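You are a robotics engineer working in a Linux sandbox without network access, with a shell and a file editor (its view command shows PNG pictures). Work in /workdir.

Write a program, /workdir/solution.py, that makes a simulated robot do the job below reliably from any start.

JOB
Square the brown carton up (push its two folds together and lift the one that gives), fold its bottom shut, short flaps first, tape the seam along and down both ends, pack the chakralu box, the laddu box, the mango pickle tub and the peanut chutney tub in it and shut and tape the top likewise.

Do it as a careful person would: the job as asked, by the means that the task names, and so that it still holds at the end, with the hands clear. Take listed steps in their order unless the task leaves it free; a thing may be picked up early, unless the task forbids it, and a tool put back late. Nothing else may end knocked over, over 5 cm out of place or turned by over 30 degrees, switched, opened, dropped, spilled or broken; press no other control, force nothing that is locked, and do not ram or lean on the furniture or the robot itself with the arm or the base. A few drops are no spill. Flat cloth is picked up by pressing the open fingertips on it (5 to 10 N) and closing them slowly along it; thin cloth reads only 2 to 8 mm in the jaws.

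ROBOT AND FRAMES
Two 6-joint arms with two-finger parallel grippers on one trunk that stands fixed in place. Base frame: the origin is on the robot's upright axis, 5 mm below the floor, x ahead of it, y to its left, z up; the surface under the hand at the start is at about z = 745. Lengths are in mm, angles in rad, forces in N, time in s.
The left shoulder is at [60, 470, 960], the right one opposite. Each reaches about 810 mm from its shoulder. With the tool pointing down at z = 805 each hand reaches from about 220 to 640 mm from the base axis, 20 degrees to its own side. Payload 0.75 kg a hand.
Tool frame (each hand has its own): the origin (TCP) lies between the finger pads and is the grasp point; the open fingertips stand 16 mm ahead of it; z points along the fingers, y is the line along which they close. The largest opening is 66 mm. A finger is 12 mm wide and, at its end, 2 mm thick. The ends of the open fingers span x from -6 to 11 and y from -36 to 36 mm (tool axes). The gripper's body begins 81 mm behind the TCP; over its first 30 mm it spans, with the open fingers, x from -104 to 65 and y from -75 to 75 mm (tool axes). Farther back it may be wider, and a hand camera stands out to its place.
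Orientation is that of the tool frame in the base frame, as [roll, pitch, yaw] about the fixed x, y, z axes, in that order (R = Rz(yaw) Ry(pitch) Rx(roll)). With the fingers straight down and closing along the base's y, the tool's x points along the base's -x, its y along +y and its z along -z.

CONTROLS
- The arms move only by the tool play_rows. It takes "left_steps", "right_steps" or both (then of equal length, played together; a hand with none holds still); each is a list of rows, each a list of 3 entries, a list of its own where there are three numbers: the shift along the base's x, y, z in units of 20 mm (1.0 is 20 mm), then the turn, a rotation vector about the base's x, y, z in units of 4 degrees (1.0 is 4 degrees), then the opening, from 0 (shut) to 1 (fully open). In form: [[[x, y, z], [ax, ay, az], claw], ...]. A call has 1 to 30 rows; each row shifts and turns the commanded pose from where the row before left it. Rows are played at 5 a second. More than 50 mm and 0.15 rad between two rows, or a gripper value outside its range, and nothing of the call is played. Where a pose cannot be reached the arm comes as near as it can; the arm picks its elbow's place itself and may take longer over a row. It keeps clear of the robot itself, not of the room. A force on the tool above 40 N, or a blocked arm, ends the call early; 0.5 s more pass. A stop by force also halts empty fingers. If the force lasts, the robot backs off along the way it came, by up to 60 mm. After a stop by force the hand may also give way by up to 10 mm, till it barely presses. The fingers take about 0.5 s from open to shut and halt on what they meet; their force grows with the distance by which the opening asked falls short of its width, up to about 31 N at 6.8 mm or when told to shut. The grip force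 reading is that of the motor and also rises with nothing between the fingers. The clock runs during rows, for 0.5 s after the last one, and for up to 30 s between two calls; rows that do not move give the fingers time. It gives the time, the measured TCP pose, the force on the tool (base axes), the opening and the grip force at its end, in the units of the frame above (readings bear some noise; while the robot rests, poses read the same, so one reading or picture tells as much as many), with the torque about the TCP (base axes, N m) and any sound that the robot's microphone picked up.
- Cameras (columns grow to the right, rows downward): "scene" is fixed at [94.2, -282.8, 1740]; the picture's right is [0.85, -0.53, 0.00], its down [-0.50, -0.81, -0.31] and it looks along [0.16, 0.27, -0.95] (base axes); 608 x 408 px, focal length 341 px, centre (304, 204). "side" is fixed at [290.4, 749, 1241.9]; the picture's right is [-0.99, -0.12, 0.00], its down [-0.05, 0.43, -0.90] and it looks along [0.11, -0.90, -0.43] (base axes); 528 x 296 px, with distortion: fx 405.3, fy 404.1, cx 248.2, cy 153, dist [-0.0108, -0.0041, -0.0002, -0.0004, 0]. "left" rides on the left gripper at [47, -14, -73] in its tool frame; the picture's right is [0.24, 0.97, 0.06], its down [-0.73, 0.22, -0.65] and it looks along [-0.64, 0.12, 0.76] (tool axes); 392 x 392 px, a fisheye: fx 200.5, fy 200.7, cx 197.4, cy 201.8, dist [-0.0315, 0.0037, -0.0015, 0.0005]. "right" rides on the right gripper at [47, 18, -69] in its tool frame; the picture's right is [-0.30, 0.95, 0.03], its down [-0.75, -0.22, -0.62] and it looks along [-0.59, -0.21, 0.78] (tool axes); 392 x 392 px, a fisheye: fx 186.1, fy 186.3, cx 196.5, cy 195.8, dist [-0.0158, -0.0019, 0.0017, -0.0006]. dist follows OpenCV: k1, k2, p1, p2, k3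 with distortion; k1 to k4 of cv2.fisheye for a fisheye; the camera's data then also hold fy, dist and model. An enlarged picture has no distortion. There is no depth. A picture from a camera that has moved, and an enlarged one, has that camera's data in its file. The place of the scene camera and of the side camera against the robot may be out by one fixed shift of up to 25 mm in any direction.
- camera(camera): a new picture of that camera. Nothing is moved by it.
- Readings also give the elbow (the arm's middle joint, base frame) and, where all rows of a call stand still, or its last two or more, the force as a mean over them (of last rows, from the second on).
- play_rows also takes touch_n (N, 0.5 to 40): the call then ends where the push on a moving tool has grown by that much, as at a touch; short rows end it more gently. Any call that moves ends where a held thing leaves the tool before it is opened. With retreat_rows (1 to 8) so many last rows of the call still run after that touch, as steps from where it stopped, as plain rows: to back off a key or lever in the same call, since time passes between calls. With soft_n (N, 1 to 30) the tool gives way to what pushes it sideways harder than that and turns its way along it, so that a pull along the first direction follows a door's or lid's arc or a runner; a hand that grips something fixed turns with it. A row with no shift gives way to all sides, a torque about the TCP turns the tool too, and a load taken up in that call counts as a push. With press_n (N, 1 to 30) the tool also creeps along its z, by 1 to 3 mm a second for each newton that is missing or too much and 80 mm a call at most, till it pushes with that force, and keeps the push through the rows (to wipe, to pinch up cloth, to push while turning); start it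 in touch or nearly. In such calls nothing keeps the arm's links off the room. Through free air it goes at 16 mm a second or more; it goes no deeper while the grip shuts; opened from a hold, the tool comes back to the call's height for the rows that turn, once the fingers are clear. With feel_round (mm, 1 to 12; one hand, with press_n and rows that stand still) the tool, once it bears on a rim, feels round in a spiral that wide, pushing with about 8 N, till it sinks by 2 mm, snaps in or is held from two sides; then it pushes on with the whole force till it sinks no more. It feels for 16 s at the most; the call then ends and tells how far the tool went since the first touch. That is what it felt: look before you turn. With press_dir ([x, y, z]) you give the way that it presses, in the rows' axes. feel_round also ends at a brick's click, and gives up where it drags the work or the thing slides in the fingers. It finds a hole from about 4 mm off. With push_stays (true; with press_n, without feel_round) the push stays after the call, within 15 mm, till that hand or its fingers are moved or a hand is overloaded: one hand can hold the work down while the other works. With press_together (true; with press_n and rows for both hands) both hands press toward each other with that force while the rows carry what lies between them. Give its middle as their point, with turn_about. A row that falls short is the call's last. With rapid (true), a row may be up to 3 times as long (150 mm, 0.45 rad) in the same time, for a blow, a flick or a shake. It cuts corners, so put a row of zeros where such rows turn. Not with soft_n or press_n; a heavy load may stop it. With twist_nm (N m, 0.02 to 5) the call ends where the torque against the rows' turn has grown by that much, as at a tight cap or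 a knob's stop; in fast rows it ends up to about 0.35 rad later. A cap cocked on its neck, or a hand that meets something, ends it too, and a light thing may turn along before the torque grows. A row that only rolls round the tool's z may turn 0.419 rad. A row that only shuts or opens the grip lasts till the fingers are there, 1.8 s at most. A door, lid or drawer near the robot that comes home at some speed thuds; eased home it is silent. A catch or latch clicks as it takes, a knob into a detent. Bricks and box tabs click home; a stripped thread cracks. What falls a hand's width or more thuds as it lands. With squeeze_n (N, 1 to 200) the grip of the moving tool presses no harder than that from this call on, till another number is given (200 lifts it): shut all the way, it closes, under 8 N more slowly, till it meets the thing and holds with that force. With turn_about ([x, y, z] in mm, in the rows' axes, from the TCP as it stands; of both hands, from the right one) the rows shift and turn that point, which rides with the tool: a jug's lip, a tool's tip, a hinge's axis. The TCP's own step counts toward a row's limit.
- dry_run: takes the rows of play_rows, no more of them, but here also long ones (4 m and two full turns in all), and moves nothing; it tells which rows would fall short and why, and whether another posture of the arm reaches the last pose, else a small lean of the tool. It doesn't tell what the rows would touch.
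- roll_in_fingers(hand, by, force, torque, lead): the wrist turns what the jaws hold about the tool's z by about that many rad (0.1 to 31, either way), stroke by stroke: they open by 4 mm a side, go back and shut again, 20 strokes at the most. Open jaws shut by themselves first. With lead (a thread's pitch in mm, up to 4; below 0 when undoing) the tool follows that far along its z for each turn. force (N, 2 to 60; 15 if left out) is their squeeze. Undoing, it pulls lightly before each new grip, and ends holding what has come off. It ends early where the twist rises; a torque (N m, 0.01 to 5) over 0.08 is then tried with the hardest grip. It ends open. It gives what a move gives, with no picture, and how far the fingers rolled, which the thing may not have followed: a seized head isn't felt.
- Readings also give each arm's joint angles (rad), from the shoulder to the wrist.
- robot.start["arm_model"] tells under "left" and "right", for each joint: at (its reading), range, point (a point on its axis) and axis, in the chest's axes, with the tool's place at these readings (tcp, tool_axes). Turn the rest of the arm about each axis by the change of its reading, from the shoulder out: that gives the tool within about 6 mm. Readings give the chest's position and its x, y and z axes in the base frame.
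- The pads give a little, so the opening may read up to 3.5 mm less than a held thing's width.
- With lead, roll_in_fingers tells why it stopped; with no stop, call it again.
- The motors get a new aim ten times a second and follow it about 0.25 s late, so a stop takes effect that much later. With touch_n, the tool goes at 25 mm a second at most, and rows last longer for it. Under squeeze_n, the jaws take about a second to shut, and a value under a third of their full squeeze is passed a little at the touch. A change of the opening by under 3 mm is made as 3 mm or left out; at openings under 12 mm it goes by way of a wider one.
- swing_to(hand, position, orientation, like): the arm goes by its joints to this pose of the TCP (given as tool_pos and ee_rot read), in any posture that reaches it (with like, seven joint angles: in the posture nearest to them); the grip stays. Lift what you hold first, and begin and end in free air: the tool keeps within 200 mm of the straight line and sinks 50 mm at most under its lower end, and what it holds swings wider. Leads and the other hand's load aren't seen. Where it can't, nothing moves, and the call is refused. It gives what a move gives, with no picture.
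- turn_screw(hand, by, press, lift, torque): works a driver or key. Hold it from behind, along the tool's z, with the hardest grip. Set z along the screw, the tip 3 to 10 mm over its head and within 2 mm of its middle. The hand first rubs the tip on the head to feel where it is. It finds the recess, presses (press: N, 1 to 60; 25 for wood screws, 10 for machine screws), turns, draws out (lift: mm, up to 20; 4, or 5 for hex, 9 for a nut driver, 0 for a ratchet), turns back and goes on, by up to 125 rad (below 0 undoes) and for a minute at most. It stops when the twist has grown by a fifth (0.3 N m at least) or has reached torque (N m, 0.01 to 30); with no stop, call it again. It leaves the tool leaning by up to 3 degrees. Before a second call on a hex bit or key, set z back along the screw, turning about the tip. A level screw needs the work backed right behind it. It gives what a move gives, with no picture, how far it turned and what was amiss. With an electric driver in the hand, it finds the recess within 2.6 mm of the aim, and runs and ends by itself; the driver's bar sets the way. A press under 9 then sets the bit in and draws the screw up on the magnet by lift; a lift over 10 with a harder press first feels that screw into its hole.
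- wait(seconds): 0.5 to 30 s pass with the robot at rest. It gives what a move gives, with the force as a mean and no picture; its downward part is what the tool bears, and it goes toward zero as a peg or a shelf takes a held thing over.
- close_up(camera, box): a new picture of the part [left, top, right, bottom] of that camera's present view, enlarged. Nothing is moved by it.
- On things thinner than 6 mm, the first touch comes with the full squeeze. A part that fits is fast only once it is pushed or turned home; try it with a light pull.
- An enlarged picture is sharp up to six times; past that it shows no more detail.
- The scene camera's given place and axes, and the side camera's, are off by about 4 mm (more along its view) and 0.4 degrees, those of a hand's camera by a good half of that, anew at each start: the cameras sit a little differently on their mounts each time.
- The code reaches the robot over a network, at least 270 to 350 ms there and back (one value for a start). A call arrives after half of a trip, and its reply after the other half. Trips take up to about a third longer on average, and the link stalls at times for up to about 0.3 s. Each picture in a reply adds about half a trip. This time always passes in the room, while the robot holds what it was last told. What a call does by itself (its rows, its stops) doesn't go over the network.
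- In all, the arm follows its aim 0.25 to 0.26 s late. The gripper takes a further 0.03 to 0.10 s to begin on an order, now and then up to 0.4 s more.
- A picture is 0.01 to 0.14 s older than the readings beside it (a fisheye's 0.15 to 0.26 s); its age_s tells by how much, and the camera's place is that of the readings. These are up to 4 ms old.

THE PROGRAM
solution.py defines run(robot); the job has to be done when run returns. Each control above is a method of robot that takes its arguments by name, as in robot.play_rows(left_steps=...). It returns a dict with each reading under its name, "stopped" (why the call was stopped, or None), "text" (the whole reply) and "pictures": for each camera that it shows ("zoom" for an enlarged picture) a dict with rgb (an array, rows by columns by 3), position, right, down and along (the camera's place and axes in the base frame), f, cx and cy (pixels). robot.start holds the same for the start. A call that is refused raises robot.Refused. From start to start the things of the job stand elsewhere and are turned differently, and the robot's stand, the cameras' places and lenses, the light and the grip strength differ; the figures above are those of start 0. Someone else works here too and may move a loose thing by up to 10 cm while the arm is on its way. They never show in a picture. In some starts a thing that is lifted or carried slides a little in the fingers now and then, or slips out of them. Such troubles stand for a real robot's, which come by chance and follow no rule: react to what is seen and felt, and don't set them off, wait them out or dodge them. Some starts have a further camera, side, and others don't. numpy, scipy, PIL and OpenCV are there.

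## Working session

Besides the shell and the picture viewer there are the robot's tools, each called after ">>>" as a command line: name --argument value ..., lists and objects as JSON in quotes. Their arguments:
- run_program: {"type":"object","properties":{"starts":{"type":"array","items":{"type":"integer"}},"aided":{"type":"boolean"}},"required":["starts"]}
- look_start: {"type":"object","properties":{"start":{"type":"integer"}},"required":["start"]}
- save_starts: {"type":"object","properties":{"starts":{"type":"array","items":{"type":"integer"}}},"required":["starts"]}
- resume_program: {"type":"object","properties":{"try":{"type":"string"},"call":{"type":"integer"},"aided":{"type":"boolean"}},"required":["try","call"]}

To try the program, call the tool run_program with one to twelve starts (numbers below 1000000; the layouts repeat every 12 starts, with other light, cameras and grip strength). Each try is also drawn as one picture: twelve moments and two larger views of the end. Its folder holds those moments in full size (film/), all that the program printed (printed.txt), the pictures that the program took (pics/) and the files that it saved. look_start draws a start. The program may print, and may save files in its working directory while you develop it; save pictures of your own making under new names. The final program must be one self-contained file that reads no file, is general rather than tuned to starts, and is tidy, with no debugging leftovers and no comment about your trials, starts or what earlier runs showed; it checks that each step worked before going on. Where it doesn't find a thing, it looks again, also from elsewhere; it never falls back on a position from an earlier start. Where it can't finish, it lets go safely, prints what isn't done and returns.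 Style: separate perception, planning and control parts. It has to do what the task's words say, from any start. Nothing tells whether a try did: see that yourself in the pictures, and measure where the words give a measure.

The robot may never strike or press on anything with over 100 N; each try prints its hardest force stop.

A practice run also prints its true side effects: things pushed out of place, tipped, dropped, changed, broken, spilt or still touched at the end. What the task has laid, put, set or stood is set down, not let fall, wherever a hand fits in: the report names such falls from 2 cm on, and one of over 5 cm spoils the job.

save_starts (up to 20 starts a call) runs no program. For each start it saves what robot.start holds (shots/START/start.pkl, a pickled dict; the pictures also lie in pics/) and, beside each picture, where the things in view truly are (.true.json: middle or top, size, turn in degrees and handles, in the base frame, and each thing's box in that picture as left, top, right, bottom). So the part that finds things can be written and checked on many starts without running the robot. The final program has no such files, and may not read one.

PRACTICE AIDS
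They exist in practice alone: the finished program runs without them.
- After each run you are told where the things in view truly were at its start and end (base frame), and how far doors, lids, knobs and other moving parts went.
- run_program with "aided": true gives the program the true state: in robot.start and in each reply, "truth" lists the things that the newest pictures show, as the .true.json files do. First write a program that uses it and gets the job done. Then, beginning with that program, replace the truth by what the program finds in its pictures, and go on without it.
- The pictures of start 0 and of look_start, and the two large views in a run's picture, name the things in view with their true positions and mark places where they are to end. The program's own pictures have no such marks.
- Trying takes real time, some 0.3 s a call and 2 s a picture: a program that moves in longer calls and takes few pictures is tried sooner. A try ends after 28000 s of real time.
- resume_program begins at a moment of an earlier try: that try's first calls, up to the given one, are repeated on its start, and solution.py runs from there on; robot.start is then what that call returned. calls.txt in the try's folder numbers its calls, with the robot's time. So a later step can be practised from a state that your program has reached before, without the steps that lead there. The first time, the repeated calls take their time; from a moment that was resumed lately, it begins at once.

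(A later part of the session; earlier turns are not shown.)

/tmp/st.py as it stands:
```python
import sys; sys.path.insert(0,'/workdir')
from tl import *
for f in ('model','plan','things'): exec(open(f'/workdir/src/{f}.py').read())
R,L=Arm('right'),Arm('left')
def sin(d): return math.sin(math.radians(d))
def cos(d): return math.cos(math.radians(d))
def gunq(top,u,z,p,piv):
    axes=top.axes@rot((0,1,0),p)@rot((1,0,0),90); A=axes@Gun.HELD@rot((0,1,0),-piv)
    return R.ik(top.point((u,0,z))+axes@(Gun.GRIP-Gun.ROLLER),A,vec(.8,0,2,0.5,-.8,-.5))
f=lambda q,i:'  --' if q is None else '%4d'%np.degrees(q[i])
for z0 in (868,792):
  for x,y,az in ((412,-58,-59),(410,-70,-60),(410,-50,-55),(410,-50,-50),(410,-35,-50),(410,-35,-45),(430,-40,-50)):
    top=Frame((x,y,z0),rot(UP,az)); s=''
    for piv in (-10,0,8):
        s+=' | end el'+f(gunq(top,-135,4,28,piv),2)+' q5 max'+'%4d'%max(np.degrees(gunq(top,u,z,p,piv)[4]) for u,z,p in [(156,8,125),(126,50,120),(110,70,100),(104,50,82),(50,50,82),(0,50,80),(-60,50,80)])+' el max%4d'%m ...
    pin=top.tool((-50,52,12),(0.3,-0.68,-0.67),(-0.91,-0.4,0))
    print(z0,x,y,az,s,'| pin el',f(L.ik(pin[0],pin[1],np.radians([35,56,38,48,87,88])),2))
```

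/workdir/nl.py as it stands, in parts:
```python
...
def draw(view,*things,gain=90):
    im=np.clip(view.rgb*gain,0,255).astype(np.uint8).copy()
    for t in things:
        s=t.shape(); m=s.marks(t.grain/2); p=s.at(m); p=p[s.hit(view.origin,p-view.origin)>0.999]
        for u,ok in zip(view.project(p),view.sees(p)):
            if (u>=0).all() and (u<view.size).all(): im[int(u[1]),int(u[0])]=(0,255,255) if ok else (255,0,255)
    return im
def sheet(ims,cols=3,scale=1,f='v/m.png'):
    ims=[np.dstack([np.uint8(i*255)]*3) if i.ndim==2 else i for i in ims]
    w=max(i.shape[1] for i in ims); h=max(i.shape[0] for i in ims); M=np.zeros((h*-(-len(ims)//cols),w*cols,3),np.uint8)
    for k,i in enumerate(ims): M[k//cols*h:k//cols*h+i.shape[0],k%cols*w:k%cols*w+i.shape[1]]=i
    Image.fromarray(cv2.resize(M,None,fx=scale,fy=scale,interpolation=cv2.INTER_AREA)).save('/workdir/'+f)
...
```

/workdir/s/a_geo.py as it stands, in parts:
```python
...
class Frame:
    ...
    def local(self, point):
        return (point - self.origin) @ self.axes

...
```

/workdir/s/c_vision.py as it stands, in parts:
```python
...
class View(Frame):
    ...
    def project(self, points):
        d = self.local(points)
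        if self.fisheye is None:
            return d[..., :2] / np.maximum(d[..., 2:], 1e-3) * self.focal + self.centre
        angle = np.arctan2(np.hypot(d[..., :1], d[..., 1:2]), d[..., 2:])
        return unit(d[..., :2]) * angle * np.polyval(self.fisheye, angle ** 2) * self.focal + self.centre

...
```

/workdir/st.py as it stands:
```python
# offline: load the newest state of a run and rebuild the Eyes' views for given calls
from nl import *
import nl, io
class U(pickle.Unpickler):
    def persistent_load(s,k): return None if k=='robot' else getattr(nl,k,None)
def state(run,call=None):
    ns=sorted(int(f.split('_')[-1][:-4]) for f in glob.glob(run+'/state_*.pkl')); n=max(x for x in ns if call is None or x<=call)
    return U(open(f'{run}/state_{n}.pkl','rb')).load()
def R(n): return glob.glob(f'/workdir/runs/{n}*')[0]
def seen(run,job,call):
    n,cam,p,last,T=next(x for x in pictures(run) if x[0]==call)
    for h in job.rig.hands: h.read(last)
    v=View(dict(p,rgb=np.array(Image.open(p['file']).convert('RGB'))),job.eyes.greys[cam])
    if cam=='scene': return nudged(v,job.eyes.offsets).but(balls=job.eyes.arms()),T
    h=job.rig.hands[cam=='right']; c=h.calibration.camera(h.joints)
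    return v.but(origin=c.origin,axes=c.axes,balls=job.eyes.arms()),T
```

View /workdir/v/m.png

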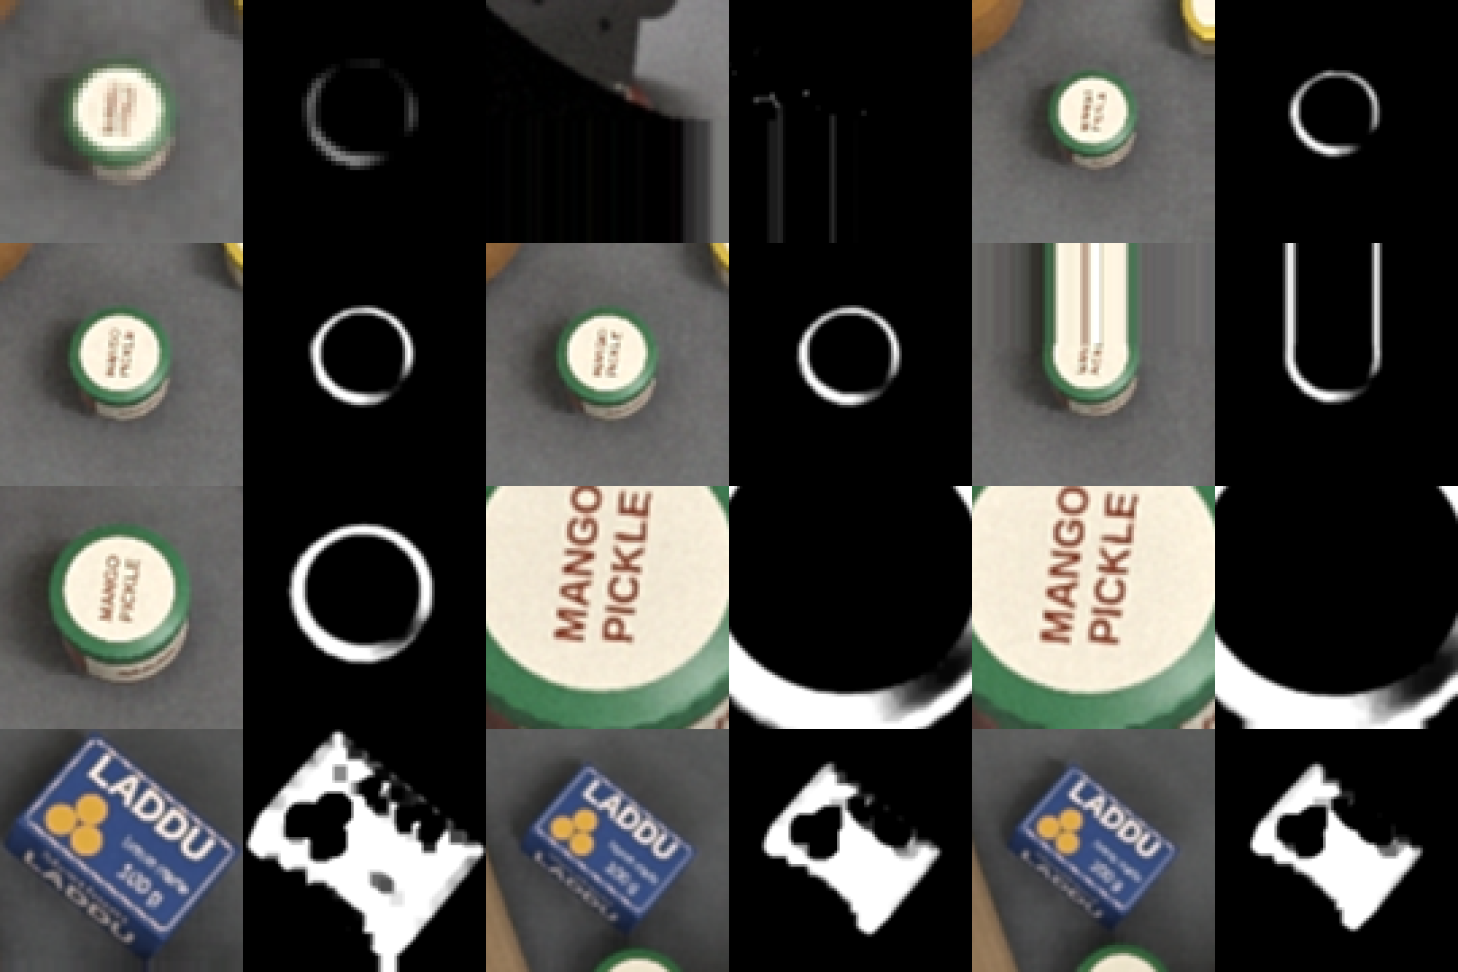

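View /workdir/v/n.png

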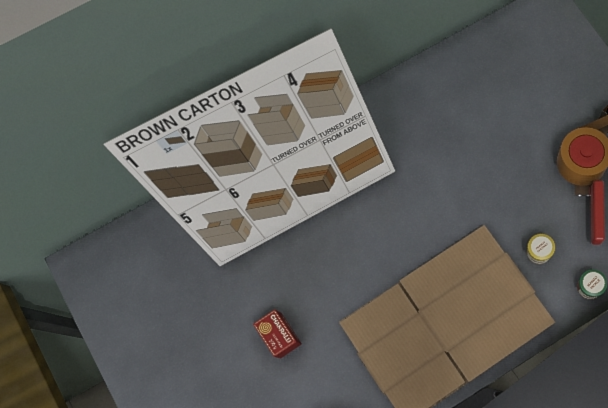

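```bash
cd /workdir && cat s/a_geo.py | sed -n 60,175p; cat s/e_room.py
```

```text
def rot(axis, angle):
    return from_rotvec(unit(axis) * math.radians(angle))


def tool_axes(pointing, closing):
    z = unit(pointing)
    y = unit(np.asarray(closing, float) - z * np.dot(z, closing))
    return np.column_stack([np.cross(y, z), y, z])


class Frame:
    """A place with three axes."""

    def __init__(self, origin, axes):
        self.origin, self.axes = np.asarray(origin, float), np.asarray(axes, float)

    @property
    def yaw(self):
        return math.degrees(math.atan2(self.axes[1, 0], self.axes[0, 0]))

    def point(self, local):
        return self.origin + np.asarray(local, float) @ self.axes.T

    def local(self, point):
        return (point - self.origin) @ self.axes

    def but(self, **changes):
        """A copy that differs in these attributes."""
        other = copy.copy(self)
        other.__dict__.update(changes)
        return other

    def moved(self, shift, turn=0.0):
        return self.but(origin=self.origin + shift, axes=rot(UP, turn) @ self.axes)

    def near(self, other, distance, turn):
        return math.dist(self.origin[:2], other.origin[:2]) <= distance and abs(wrap(self.yaw - other.yaw)) <= turn

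    def towards(self, other, strides):
        """The frames after each of so many strides on the straight way to the other one, with that one's attributes."""
        shift, turn = (other.origin - self.origin) / strides, rotvec(other.axes @ self.axes.T) / strides
        return [other.but(origin=self.origin + shift * k, axes=from_rotvec(turn * k) @ self.axes) for k in range(1, strides + 1)]

    def strides(self, other, distance, turn):
        """How many strides of at most this distance and turn lead to the other frame."""
        angle = math.degrees(math.acos(np.clip((np.sum(self.axes * other.axes) - 1) / 2, -1, 1)))
        return max(1, math.ceil(max(math.dist(self.origin, other.origin) / distance, angle / turn) - 0.01))

    def outer(self, frame):
        """A frame that is given in this one, told from outside."""
        return frame.but(origin=self.point(frame.origin), axes=self.axes @ frame.axes)

    def inner(self, frame):
        """An outside frame, told in this one."""
        return frame.but(origin=self.local(frame.origin), axes=self.axes.T @ frame.axes)


BASE = Frame(np.zeros(3), np.eye(3))


class Boxes:
    """A solid made of boxes, each given by its centre, axes and half sizes."""

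    def __init__(self, boxes):
        self.centres, self.axes, self.halves = (np.array(column, float) for column in zip(*boxes))

    def __iter__(self):
        return zip(self.centres, self.axes, self.halves)

    def placed(self, frame):
        return Boxes(zip(frame.point(self.centres), frame.axes @ self.axes, self.halves))

    def lowest(self):
        return (self.centres[:, 2] - (np.abs(self.axes[:, 2]) * self.halves).sum(1)).min()

    def turned_in(self, vectors):
        """The vectors in the axes of each box."""
        return (vectors @ self.axes.transpose(1, 0, 2).reshape(3, -1)).reshape(vectors.shape[:-1] + self.halves.shape)

    def distance(self, points):
        """Signed distance from each point to the solid."""
        d = np.abs(self.turned_in(points) - np.einsum('bi,bij->bj', self.centres, self.axes)) - self.halves
        return (np.linalg.norm(np.maximum(d, 0), axis=-1) + np.minimum(d.max(-1), 0)).min(-1)

    def hit(self, origin, rays):
        """The multiple of each ray at which it first meets the solid; infinite where it misses."""
        start = np.einsum('bi,bij->bj', origin - self.centres, self.axes)
        rays = self.turned_in(rays) + 1e-12
        a, b = (-self.halves - start) / rays, (self.halves - start) / rays
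        near, far = np.minimum(a, b).max(-1), np.maximum(a, b).min(-1)
        return np.where((near <= far) & (far > 0), near, np.inf).min(-1)

    def marks(self, step):
        """Marks along all edges: rows of the box's number, the edge's axis and the place in half sizes."""
        marks = []
        for number, half in enumerate(self.halves):
            for axis in range(3):
                count = int(2 * half[axis] / step + 0.25)
                marks += [(number, axis, *corner[:axis], (2 * k + 1) / count - 1, *corner[axis:])
                          for k in range(count) for corner in itertools.product((-1, 1), repeat=2)]
        return np.array(marks)

    def at(self, marks):
        """The places of the marks."""
        number = marks[:, 0].astype(int)
        return self.centres[number] + np.einsum('nij,nj->ni', self.axes[number], marks[:, 2:] * self.halves[number])


def block(centre, half, yaw=0.0):
    return [(centre, rot(UP, yaw), half)]


def cylinder(centre, radius, half_height, count=8):
    """An upright cylinder as boxes that cross at its axis."""
    half = radius * 0.993, radius * math.tan(math.pi / 2 / count), half_height
    return [(centre, rot(UP, 180 * k / count), half) for k in range(count)]
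# ====================================================================== planning

class Way:
    """A stroke as one hand is to make it: named phases of poses that are told in a frame, and the joints' path through them."""

    def __init__(self, hand, frame, phases, loose=()):
        self.hand, self.frame, self.phases, self.loose = hand, frame, phases, loose
        self.path, self.swept, self.gap, self.ease, self.blockers = None, None, 12.0, 0.0, set()

    def poses(self, *phases):
        return [self.frame.outer(pose) for phase in phases or self.phases for pose in self.phases.get(phase, ())]

    def hemmed(self, gaps):
        """Takes note of the least gap to each thing. A loose thing that is in the way can be set aside."""
        self.blockers |= {name for name in self.loose if gaps.get(name, 99) < 3}
        self.gap = min([self.gap] + [gap for name, gap in gaps.items() if name not in self.blockers])

    @property
    def lifts(self):
        return self.poses('lift')[-1].origin[2] > self.poses('reach')[0].origin[2] + 10

    @property
    def possible(self):
        return self.gap > 0 and self.ease > 0

    @property
    def merit(self):
        return min(self.gap, 60 * self.ease) + 0.3 * (self.gap + 30 * self.ease) - 7 * len(self.blockers) - 50 * (not self.possible)


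class Room:
    """What the arms have to keep clear of, and ways round it."""
    MARGIN = 14.0
    STAND = Boxes(block((0, 0, 740), (188, 700, 95)) + block((60, 470, 900), (60, 60, 100)) + block((60, -470, 900), (60, 60, 100)))
    SWEEP = vec(600, 600, 450, 200, 220, 120)

    def __init__(self, hands):
        self.hands, self.things, self.loose = hands, {}, {'tape gun', *GOODS}
        self.table = TABLE + 65  # keeps the arms above the things till these and the table have been found
        self.random = np.random.default_rng(0)

    def solids(self, *without):
        solids = {'stand': self.STAND, 'table': Boxes(block((500, 0, self.table - 300), (900, 1400, 300)))}
        solids.update((name, thing.solid()) for name, thing in self.things.items())
        return {name: solid for name, solid in solids.items() if name not in without}

    @contextlib.contextmanager
    def meanwhile(self, name, value):
        before = getattr(self, name)
        setattr(self, name, value)
        try:
            yield
        finally:
            setattr(self, name, before)

    def leaving(self, *names):
        """Meanwhile, ways are planned round these things instead of through their places."""
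        return self.meanwhile('loose', self.loose - set(names))

    def wary(self):
        """Meanwhile, the arms keep above whatever may lie unseen on the table."""
        return self.meanwhile('table', TABLE + 100)

    @staticmethod
    def gaps(balls, solids):
        """Each solid's distance from a set of balls, or from each of many sets."""
        return {name: (solid.distance(balls[..., :3]) - balls[..., 3]).min(-1) for name, solid in solids.items()}

    def gauge(self, hand):
        """A function that tells for postures of the arm how far it is from the other arm, from each thing and from its own axis."""
        solids, other = self.solids(), self.hands[hand is self.hands[0]].balls()[0]

        def gaps(postures):
            balls = hand.balls(postures)
            squares = (balls[..., :3] ** 2).sum(-1, keepdims=True) + (other[:, :3] ** 2).sum(-1) - 2 * balls[..., :3] @ other[:, :3].T
            _, wrist, _, waist, _, tool = hand.arm.links(postures)
            columns = [(np.sqrt(np.abs(squares)) - other[:, 3] - balls[..., 3:]).min((1, 2)) - 8, *self.gaps(balls, solids).values(),
                       ((wrist - hand.arm.shoulder) * waist[..., 0]).sum(1) - 60]
            if hand.held:
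                columns.append(self.MARGIN + 40 * hand.arm.reserve(postures, hand.held))
            if isinstance(hand.held, Gun):  # it would pivot in the fingers if its axle did not stay level
                columns.append(self.MARGIN + 11 - 100 * np.abs(tool[:, 2] @ hand.held.axes[:, 2]))
            return np.column_stack(columns)

        return gaps

    @staticmethod
    def paths(hand, poses):
        """Each run of the joints that takes the tool straight from pose to pose, with the jaws' openings along it."""
        stops = poses[:1] + [stop for a, b in zip(poses, poses[1:]) for stop in a.towards(b, a.strides(b, 20, 6))]
        for first in hand.arm.postures(stops[0]):
            path = [first]
            for stop in stops:
                q = hand.solve(stop, path[-1])
                if q is None or np.abs(q - path[-1]).max() > 0.45 or abs(q[4]) < 0.12:
                    break
                path.append(q)
            else:
                yield np.array(path[1:]), np.array([stop.grip for stop in stops])

    def choose(self, hand, frame, stroke, *choices, touching=('carton',), takes=None, sweeps=np.zeros((0, 4))):
        """The best way to make a stroke. Each of the choices lists values for one of its arguments, the preferred ones first.
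        The stroke may touch some things, take one of them along, or move one through the balls that it sweeps."""
        best, best_score = None, -np.inf
        solids, others = self.solids(), self.solids('table', *touching)
        for picks in sorted(itertools.product(*map(enumerate, choices)), key=lambda picks: sum(k for k, _ in picks)):
            cost = 0.4 * sum(k for k, _ in picks)
            if best_score > 15 - cost:
                break
            phases = stroke(*(value for _, value in picks))
            for path, grips in self.paths(hand, Way(hand, frame, phases).poses()):
                way, balls = Way(hand, frame, phases, self.loose), hand.arm.balls(path, hand.width if hand.held else grips[0] * OPENING)
                held = way.poses('reach')[0].inner(takes) if takes else hand.held
                cargo = hand.arm.carried(path[grips == 0], held.balls()) if held else [sweeps]
                way.path, way.swept = path, np.vstack([*balls, *cargo])
                reserve = hand.arm.reserve(path[grips == 0], held) if takes and way.lifts else hand.arm.reserve(path, hand.held)
                way.ease = min(0.35, hand.arm.margin(path), np.abs(path[:, 4]).min(), path[:, 2].min() - 0.6, 0.1 + reserve.min() / 3)
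                if isinstance(takes, Gun) and way.lifts:  # a wound-up wrist could only be unwound by a somersault of the gun
                    way.ease = min(way.ease, 2.9 - abs(path[-1, 3] + path[-1, 5]))
                way.hemmed(self.gaps(way.swept, others))
                way.hemmed(self.gaps(balls[0], solids))
                way.hemmed({} if 'table' in touching else self.gaps(np.vstack(balls), {'table': solids['table']}))
                score = way.merit - cost - 0.3 * np.abs(path[0] - hand.aim).sum()
                if score > best_score:
                    best, best_score = way, score
        if best is None or not best.possible:
            raise NoRoom(f'the {hand.name} hand has no room or reach for {stroke.__name__.replace("_", " ")}')
        return best

    @staticmethod
    def arch(hand, start, goal, rise):
        """The joints' run that takes the tool up, over and down from one posture to the other, and tilts a load no more than need be.
        Where the wrist is straight at the goal, the run ends just short of it."""
        a, b = hand.arm.tool(start), hand.arm.tool(goal)
        twist = wrap(2 * math.degrees(math.atan2(*Rotation.from_matrix(b.axes @ a.axes.T).as_quat()[2:])))
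        tilt, (low, high) = rotvec(rot(UP, -twist) @ b.axes @ a.axes.T), sorted([a.origin[2], b.origin[2]])
        for turn in (twist, twist - math.copysign(360, twist)):
            poses = [a] + [Frame(np.minimum(a.origin + (b.origin - a.origin) * t + UP * rise, (np.inf, np.inf, max(high, low + rise))),
                                 rot(UP, turn * t) @ from_rotvec(tilt * t) @ a.axes) for t in np.linspace(0, 1, 13)] + [b]
            run = [start]
            for stop in (stop for near, far in zip(poses, poses[1:]) for stop in near.towards(far, near.strides(far, 15, 3))):
                q = hand.solve(stop, run[-1])
                if q is None or abs(q[4]) < 0.04 or np.abs(q - run[-1]).max() > 0.6:
                    break
                run.append(q)
            miss = run[-1] - goal
            if np.abs(miss if goal[4] else [*miss[:3], miss[4], miss[3] + miss[5]]).max() < 0.12:
                return run
        return []

    def ferries(self, hand, goal):
        """Runs of the joints that take a load to the goal, the lowest first.
        The gun may go by a posture that has its axle level and the wrist straight, which can swing over there."""
        hubs = []
        if isinstance(hand.held, Gun):
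            x, _, z = hand.held.axes[:, 2]
            hubs = [np.r_[np.radians([waist, lean, 90 + slope - lean, 0, 0]), sign * math.acos(min(1.0, abs(z * sin(slope) / (x * cos(slope)))))]
                    for slope, lean in ((33, 3), (30, 8), (24, 8)) for waist in (0, 14, -14) for sign in (1, -1)]
        for rise in range(0, 300, 25):
            yield self.arch(hand, hand.aim, goal, rise)
            halves = [(self.arch(hand, hand.aim, hub, rise), self.arch(hand, goal, hub, rise % 75)) for hub in hubs]
            yield from sorted((there + back[::-1] for there, back in halves if there and back), key=len)

    def route(self, hand, goal):
        """The corners of a free way through the joints' space, from the present aim to the goal."""
        gaps, ends = self.gauge(hand), np.array([hand.aim, goal])
        tight = gaps(ends)[:, None] - 1.0

        def free(*corners):
            postures = np.vstack([np.linspace(a, b, 2 + int(np.linalg.norm((b - a) * self.SWEEP) / 15))[1:] for a, b in zip(corners, corners[1:])])
            away = np.linalg.norm((postures - ends[:, None]) * self.SWEEP, axis=2, keepdims=True)
            needed = np.minimum((tight + 0.1 * away).min(0), self.MARGIN)
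            return all((gaps(postures[k::4]) >= needed[k::4]).all() for k in range(min(4, len(postures))))

        def grow(tree, target):
            branch = min(tree, key=lambda branch: np.linalg.norm((branch[-1] - target) * self.SWEEP))
            share = next((share for share in (1.0, 0.4, 0.15) if free(branch[-1], branch[-1] + (target - branch[-1]) * share)), 0)
            if share:
                tree.append(branch + [branch[-1] + (target - branch[-1]) * share])
            return share == 1.0

        def shortened(path):
            corners = path[:1]
            while len(path) > 1:
                path = path[next((k for k in range(len(path) - 1, 1, -1) if free(path[0], path[k])), 1):]
                corners.append(path[0])
            return corners

        for run in itertools.chain(self.ferries(hand, goal) if hand.held else (), [[hand.aim]]):
            if run and free(*run, goal):
                return run[1:] + [goal]
        widening = np.minimum(1 + np.arange(150) / 25, 2.5)[:, None, None]
        low = np.maximum(ends.min(0) - widening * vec(0.5, 0.8, 0.6, 0.5, 0.6, 0.4), np.r_[-2.0, -0.9, 0.5, Arm.LOW[3:] + 0.12])
        high = np.minimum(ends.max(0) + widening * vec(0.3, 0.1, 0.6, 0.5, 0.6, 0.4), np.r_[2.0, 1.1, 2.6, Arm.HIGH[3:] - 0.12])
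        trees, batches = [[[end]] for end in ends], self.random.uniform(low, high, (150, 40, 6))
        for target in (posture for batch in batches for posture in batch[gaps(batch).min(1) > self.MARGIN]):
            if all([grow(tree, target) for tree in trees]):
                path = shortened(trees[0][-1] + trees[1][-1][-2::-1])
                for _ in range(2):
                    path = shortened([a + (b - a) * k / 4 for a, b in zip(path, path[1:]) for k in range(4)] + path[-1:])[::-1]
                return path[1:]
        raise Failed(f'there is no free way for the {hand.name} arm')

    def escape(self, hand):
        """Postures along the best straight way out, for a hand that has stopped near or on something."""
        gaps, tool, ways = self.gauge(hand), hand.goal, []
        for direction in (-tool.axes[:, 2], UP, UP - tool.axes[:, 2], X, -X, Y, -Y):
            stops = (hand.solve(tool.moved(unit(direction) * distance), hand.aim) for distance in range(10, 200, 10))
            path = [hand.aim, *itertools.takewhile(lambda q: q is not None, stops)]
            short = np.maximum(self.MARGIN - gaps(np.array(path)).min(1), 0)
            ways.append((short[:short.argmin()].sum() + 20 * short.min(), path[:short.argmin() + 1]))
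        return min(ways, key=lambda way: way[0])[1]

    def viewpoints(self, hand, target, count, azimuths=range(0, 360, 45), slopes=(50, 75), distances=(240, 310)):
        """Postures, as unlike as may be, from which the hand's camera looks at the target."""
        found = []
        for azimuth, slope, distance, roll in itertools.product(azimuths, slopes, distances, range(0, 360, 40)):
            sight = rot(UP, azimuth) @ vec(cos(slope), 0, -sin(slope))
            camera = Frame(target - sight * distance, tool_axes(sight, UP) @ rot(UP, roll))
            found += [q for q in hand.arm.postures(camera.outer(hand.calibration.mount.inner(BASE)))
                      if hand.arm.margin(q) > 0.25 and abs(q[4]) > 0.35 and abs(q[3]) < 1.9 and q[2] > 0.8]
        found = np.reshape(found, (-1, 6))
        found = found[self.gauge(hand)(found).min(1) > 25]
        picked = sorted(found, key=lambda q: np.abs(q - hand.aim).sum())[:1]
        while 0 < len(picked) < min(count, len(found)):
            picked.append(found[np.linalg.norm((found[:, None] - picked) * vec(2, 2, 2, 1, 1, 0.6), axis=2).min(1).argmax()])
        tour = picked[:1]
        while len(picked) > 1:
            tour.append(picked.pop(1 + np.abs(np.array(picked[1:]) - tour[-1]).sum(1).argmin()))
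        return tour
```

```bash
cd /workdir && cat > t32.py <<'E'
from st import *
ims=[]
for call in (148,150):
    job,n,conv=state(R('097_start66'),130); v,T=seen(R('097_start66'),job,call); t=job.things['peanut chutney tub']
    im=draw(v,t,gain=110)
    for b in v.balls:
        d=v.local(b[:3]); 
        if d[2]>50: cv2.circle(im,tuple(v.project(b[None,:3])[0].astype(int).tolist()),int(b[3]*v.focal[0]/d[2]),(255,255,0),1)
    ims.append(im)
sheet(ims,2,1.1)
E
python3 t32.py; sed -n 200,280p s/b_models.py
```

```text
        """Rotations about y (axis 1) or z (axis 2), as many as there are angles."""
        i, j = (axis + 1) % 3, (axis + 2) % 3
        turns = np.zeros(np.shape(angles) + (3, 3))
        turns[..., axis, axis] = 1
        turns[..., i, i] = turns[..., j, j] = np.cos(angles)
        turns[..., j, i] = np.sin(angles)
        turns[..., i, j] = -turns[..., j, i]
        return turns

    def links(self, q):
        """For one posture or many: the elbow's, wrist's and tool's places, and the axes after joints 1, 4 and 6."""
        a = ((q + self.offsets) * self.signs).T
        waist = self.base @ self.turns(2, a[0])
        elbow = self.shoulder + (waist @ self.turns(1, a[1] + self.CRANK))[..., 2] * self.UPPER
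        fore = waist @ self.turns(1, a[1] + a[2]) @ self.turns(2, a[3])
        wrist = elbow + fore[..., 2] * self.FORE
        tool = fore @ self.turns(1, a[4]) @ self.turns(2, a[5])
        return elbow, wrist, wrist + tool[..., 2] * self.HAND, waist, fore, tool

    def tool(self, q):
        return Frame(*self.links(q)[2::3])

    def torques(self, q, point, force):
        """The torque (N m) about each joint of a force that acts at a point."""
        elbow, wrist, _, waist, fore, tool = self.links(q)
        pivots = np.array([self.shoulder, self.shoulder, elbow, wrist, wrist, wrist])
        axes = np.array([waist[:, 2], waist[:, 1], waist[:, 1], fore[:, 2], fore[:, 1], tool[:, 2]])
        return (np.cross(point - pivots, force / 1000) * axes).sum(1) * self.signs

    def masses(self, elbow, wrist, tool):
        """The weights and centres of upper arm, forearm and hand."""
        return [(7.85, (self.shoulder + 2 * elbow) / 3), (6.87, (elbow + wrist) / 2), (8.83, wrist + tool @ vec(-12, 0, 90))]

    def own_torques(self, q):
        """The torque (N m) of the arm's own weight about each joint."""
        elbow, wrist, _, _, _, tool = self.links(q)
        masses = zip(self.masses(elbow, wrist, tool), (2, 3, 6))
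        return sum(self.torques(q, centre, -UP * weight) * (np.arange(6) < joints) for (weight, centre), joints in masses)

    def reserve(self, q, held):
        """For each of many postures, the torque (N m) that the shoulder has to spare when it lifts the arm and what it holds."""
        elbow, wrist, place, waist, _, tool = self.links(np.atleast_2d(q))
        masses = self.masses(elbow, wrist, tool) + ([(held.WEIGHT, place + tool @ held.point(held.MASS))] if held else [])
        return self.STRENGTH - sum(weight / 1000 * ((centre - self.shoulder) * waist[..., 0]).sum(1) for weight, centre in masses)

    def postures(self, tool):
        """The joint angles that put the tool there, with the wrist bent either way."""
        w = (tool.origin - tool.axes[:, 2] * self.HAND - self.shoulder) @ self.base
        c = (w @ w - self.UPPER ** 2 - self.FORE ** 2) / (2 * self.UPPER * self.FORE)
        if abs(c) > 1:
            return []
        bend = math.acos(c)
        lean = math.atan2(math.hypot(w[0], w[1]), w[2]) - math.atan2(self.FORE * math.sin(bend), self.UPPER + self.FORE * c)
        first = math.atan2(w[1], w[0]), lean - self.CRANK, bend + self.CRANK
        m = (self.base @ self.turns(2, first[0]) @ self.turns(1, lean + bend)).T @ tool.axes
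        tilt = math.acos(min(1.0, max(-1.0, m[2, 2])))
        wrists = [(math.atan2(s * m[1, 2], s * m[0, 2]), s * tilt, math.atan2(s * m[2, 1], -s * m[2, 0])) for s in (1, -1)]
        return [vec(*first, *wrist) * self.signs - self.offsets for wrist in wrists]

    def posture(self, tool, near):
        """Of the postures, the one that is next to the given one; None if the tool cannot get there."""
        return min((near + wrap(q - near, 2 * math.pi) for q in self.postures(tool)), key=lambda q: np.abs(q - near).sum(), default=None)

    def margin(self, q):
        return min((q - self.LOW).min(), (self.HIGH - q).min())

    def balls(self, q, width, cargo=()):
        """The arm and what it carries as balls: postures x balls x (place, radius)."""
        fingers = ((12, 0, 5, 1.5, 3.5), (3, -3, 8, 3.5, 5), (-10, -6, 10, 6.5, 7), (-26, -9, 12, 10, 10.5), (-46, -14, 16, 14, 14.5), (-66, -14, 16, 14, 14.5))
        hand = [(x, side * (width / 2 + y), z, r) for z, *xs, y, r in fingers for x in xs for side in (-1, 1)]
        hand += [(x, y, -87, 16) for x in (-14, 14) for y in (-61, -37, -12, 12, 37, 61)]
        hand += [(x, y, z, 17) for x, z in ((-97, -112), (-76, -121)) for y in (-8, 8)]
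        hand += [(50, -16 * self.side, -77, 16), (-48, 0, -125, 18), (0, 0, -120, 33), (0, 0, -155, 35), (0, 0, -195, 35)]
        elbow, wrist = self.links(np.atleast_2d(q))[:2]
        arm = [wrist + (elbow - wrist) * t for t in np.linspace(0.12, 1, 7)] + [elbow + (self.shoulder - elbow) * t for t in (0.2, 0.4)]
        return np.concatenate([self.carried(q, np.array(hand + list(cargo))), np.insert(np.stack(arm, 1), 3, 40.0, axis=2)], 1)

    def carried(self, q, balls):
        """Where balls that are told in the tool's frame are in each of the postures."""
        place, axes = self.links(np.atleast_2d(q))[2::3]
        return np.insert(place[:, None] + balls[:, :3] @ axes.transpose(0, 2, 1), 3, balls[:, 3], axis=2)
```

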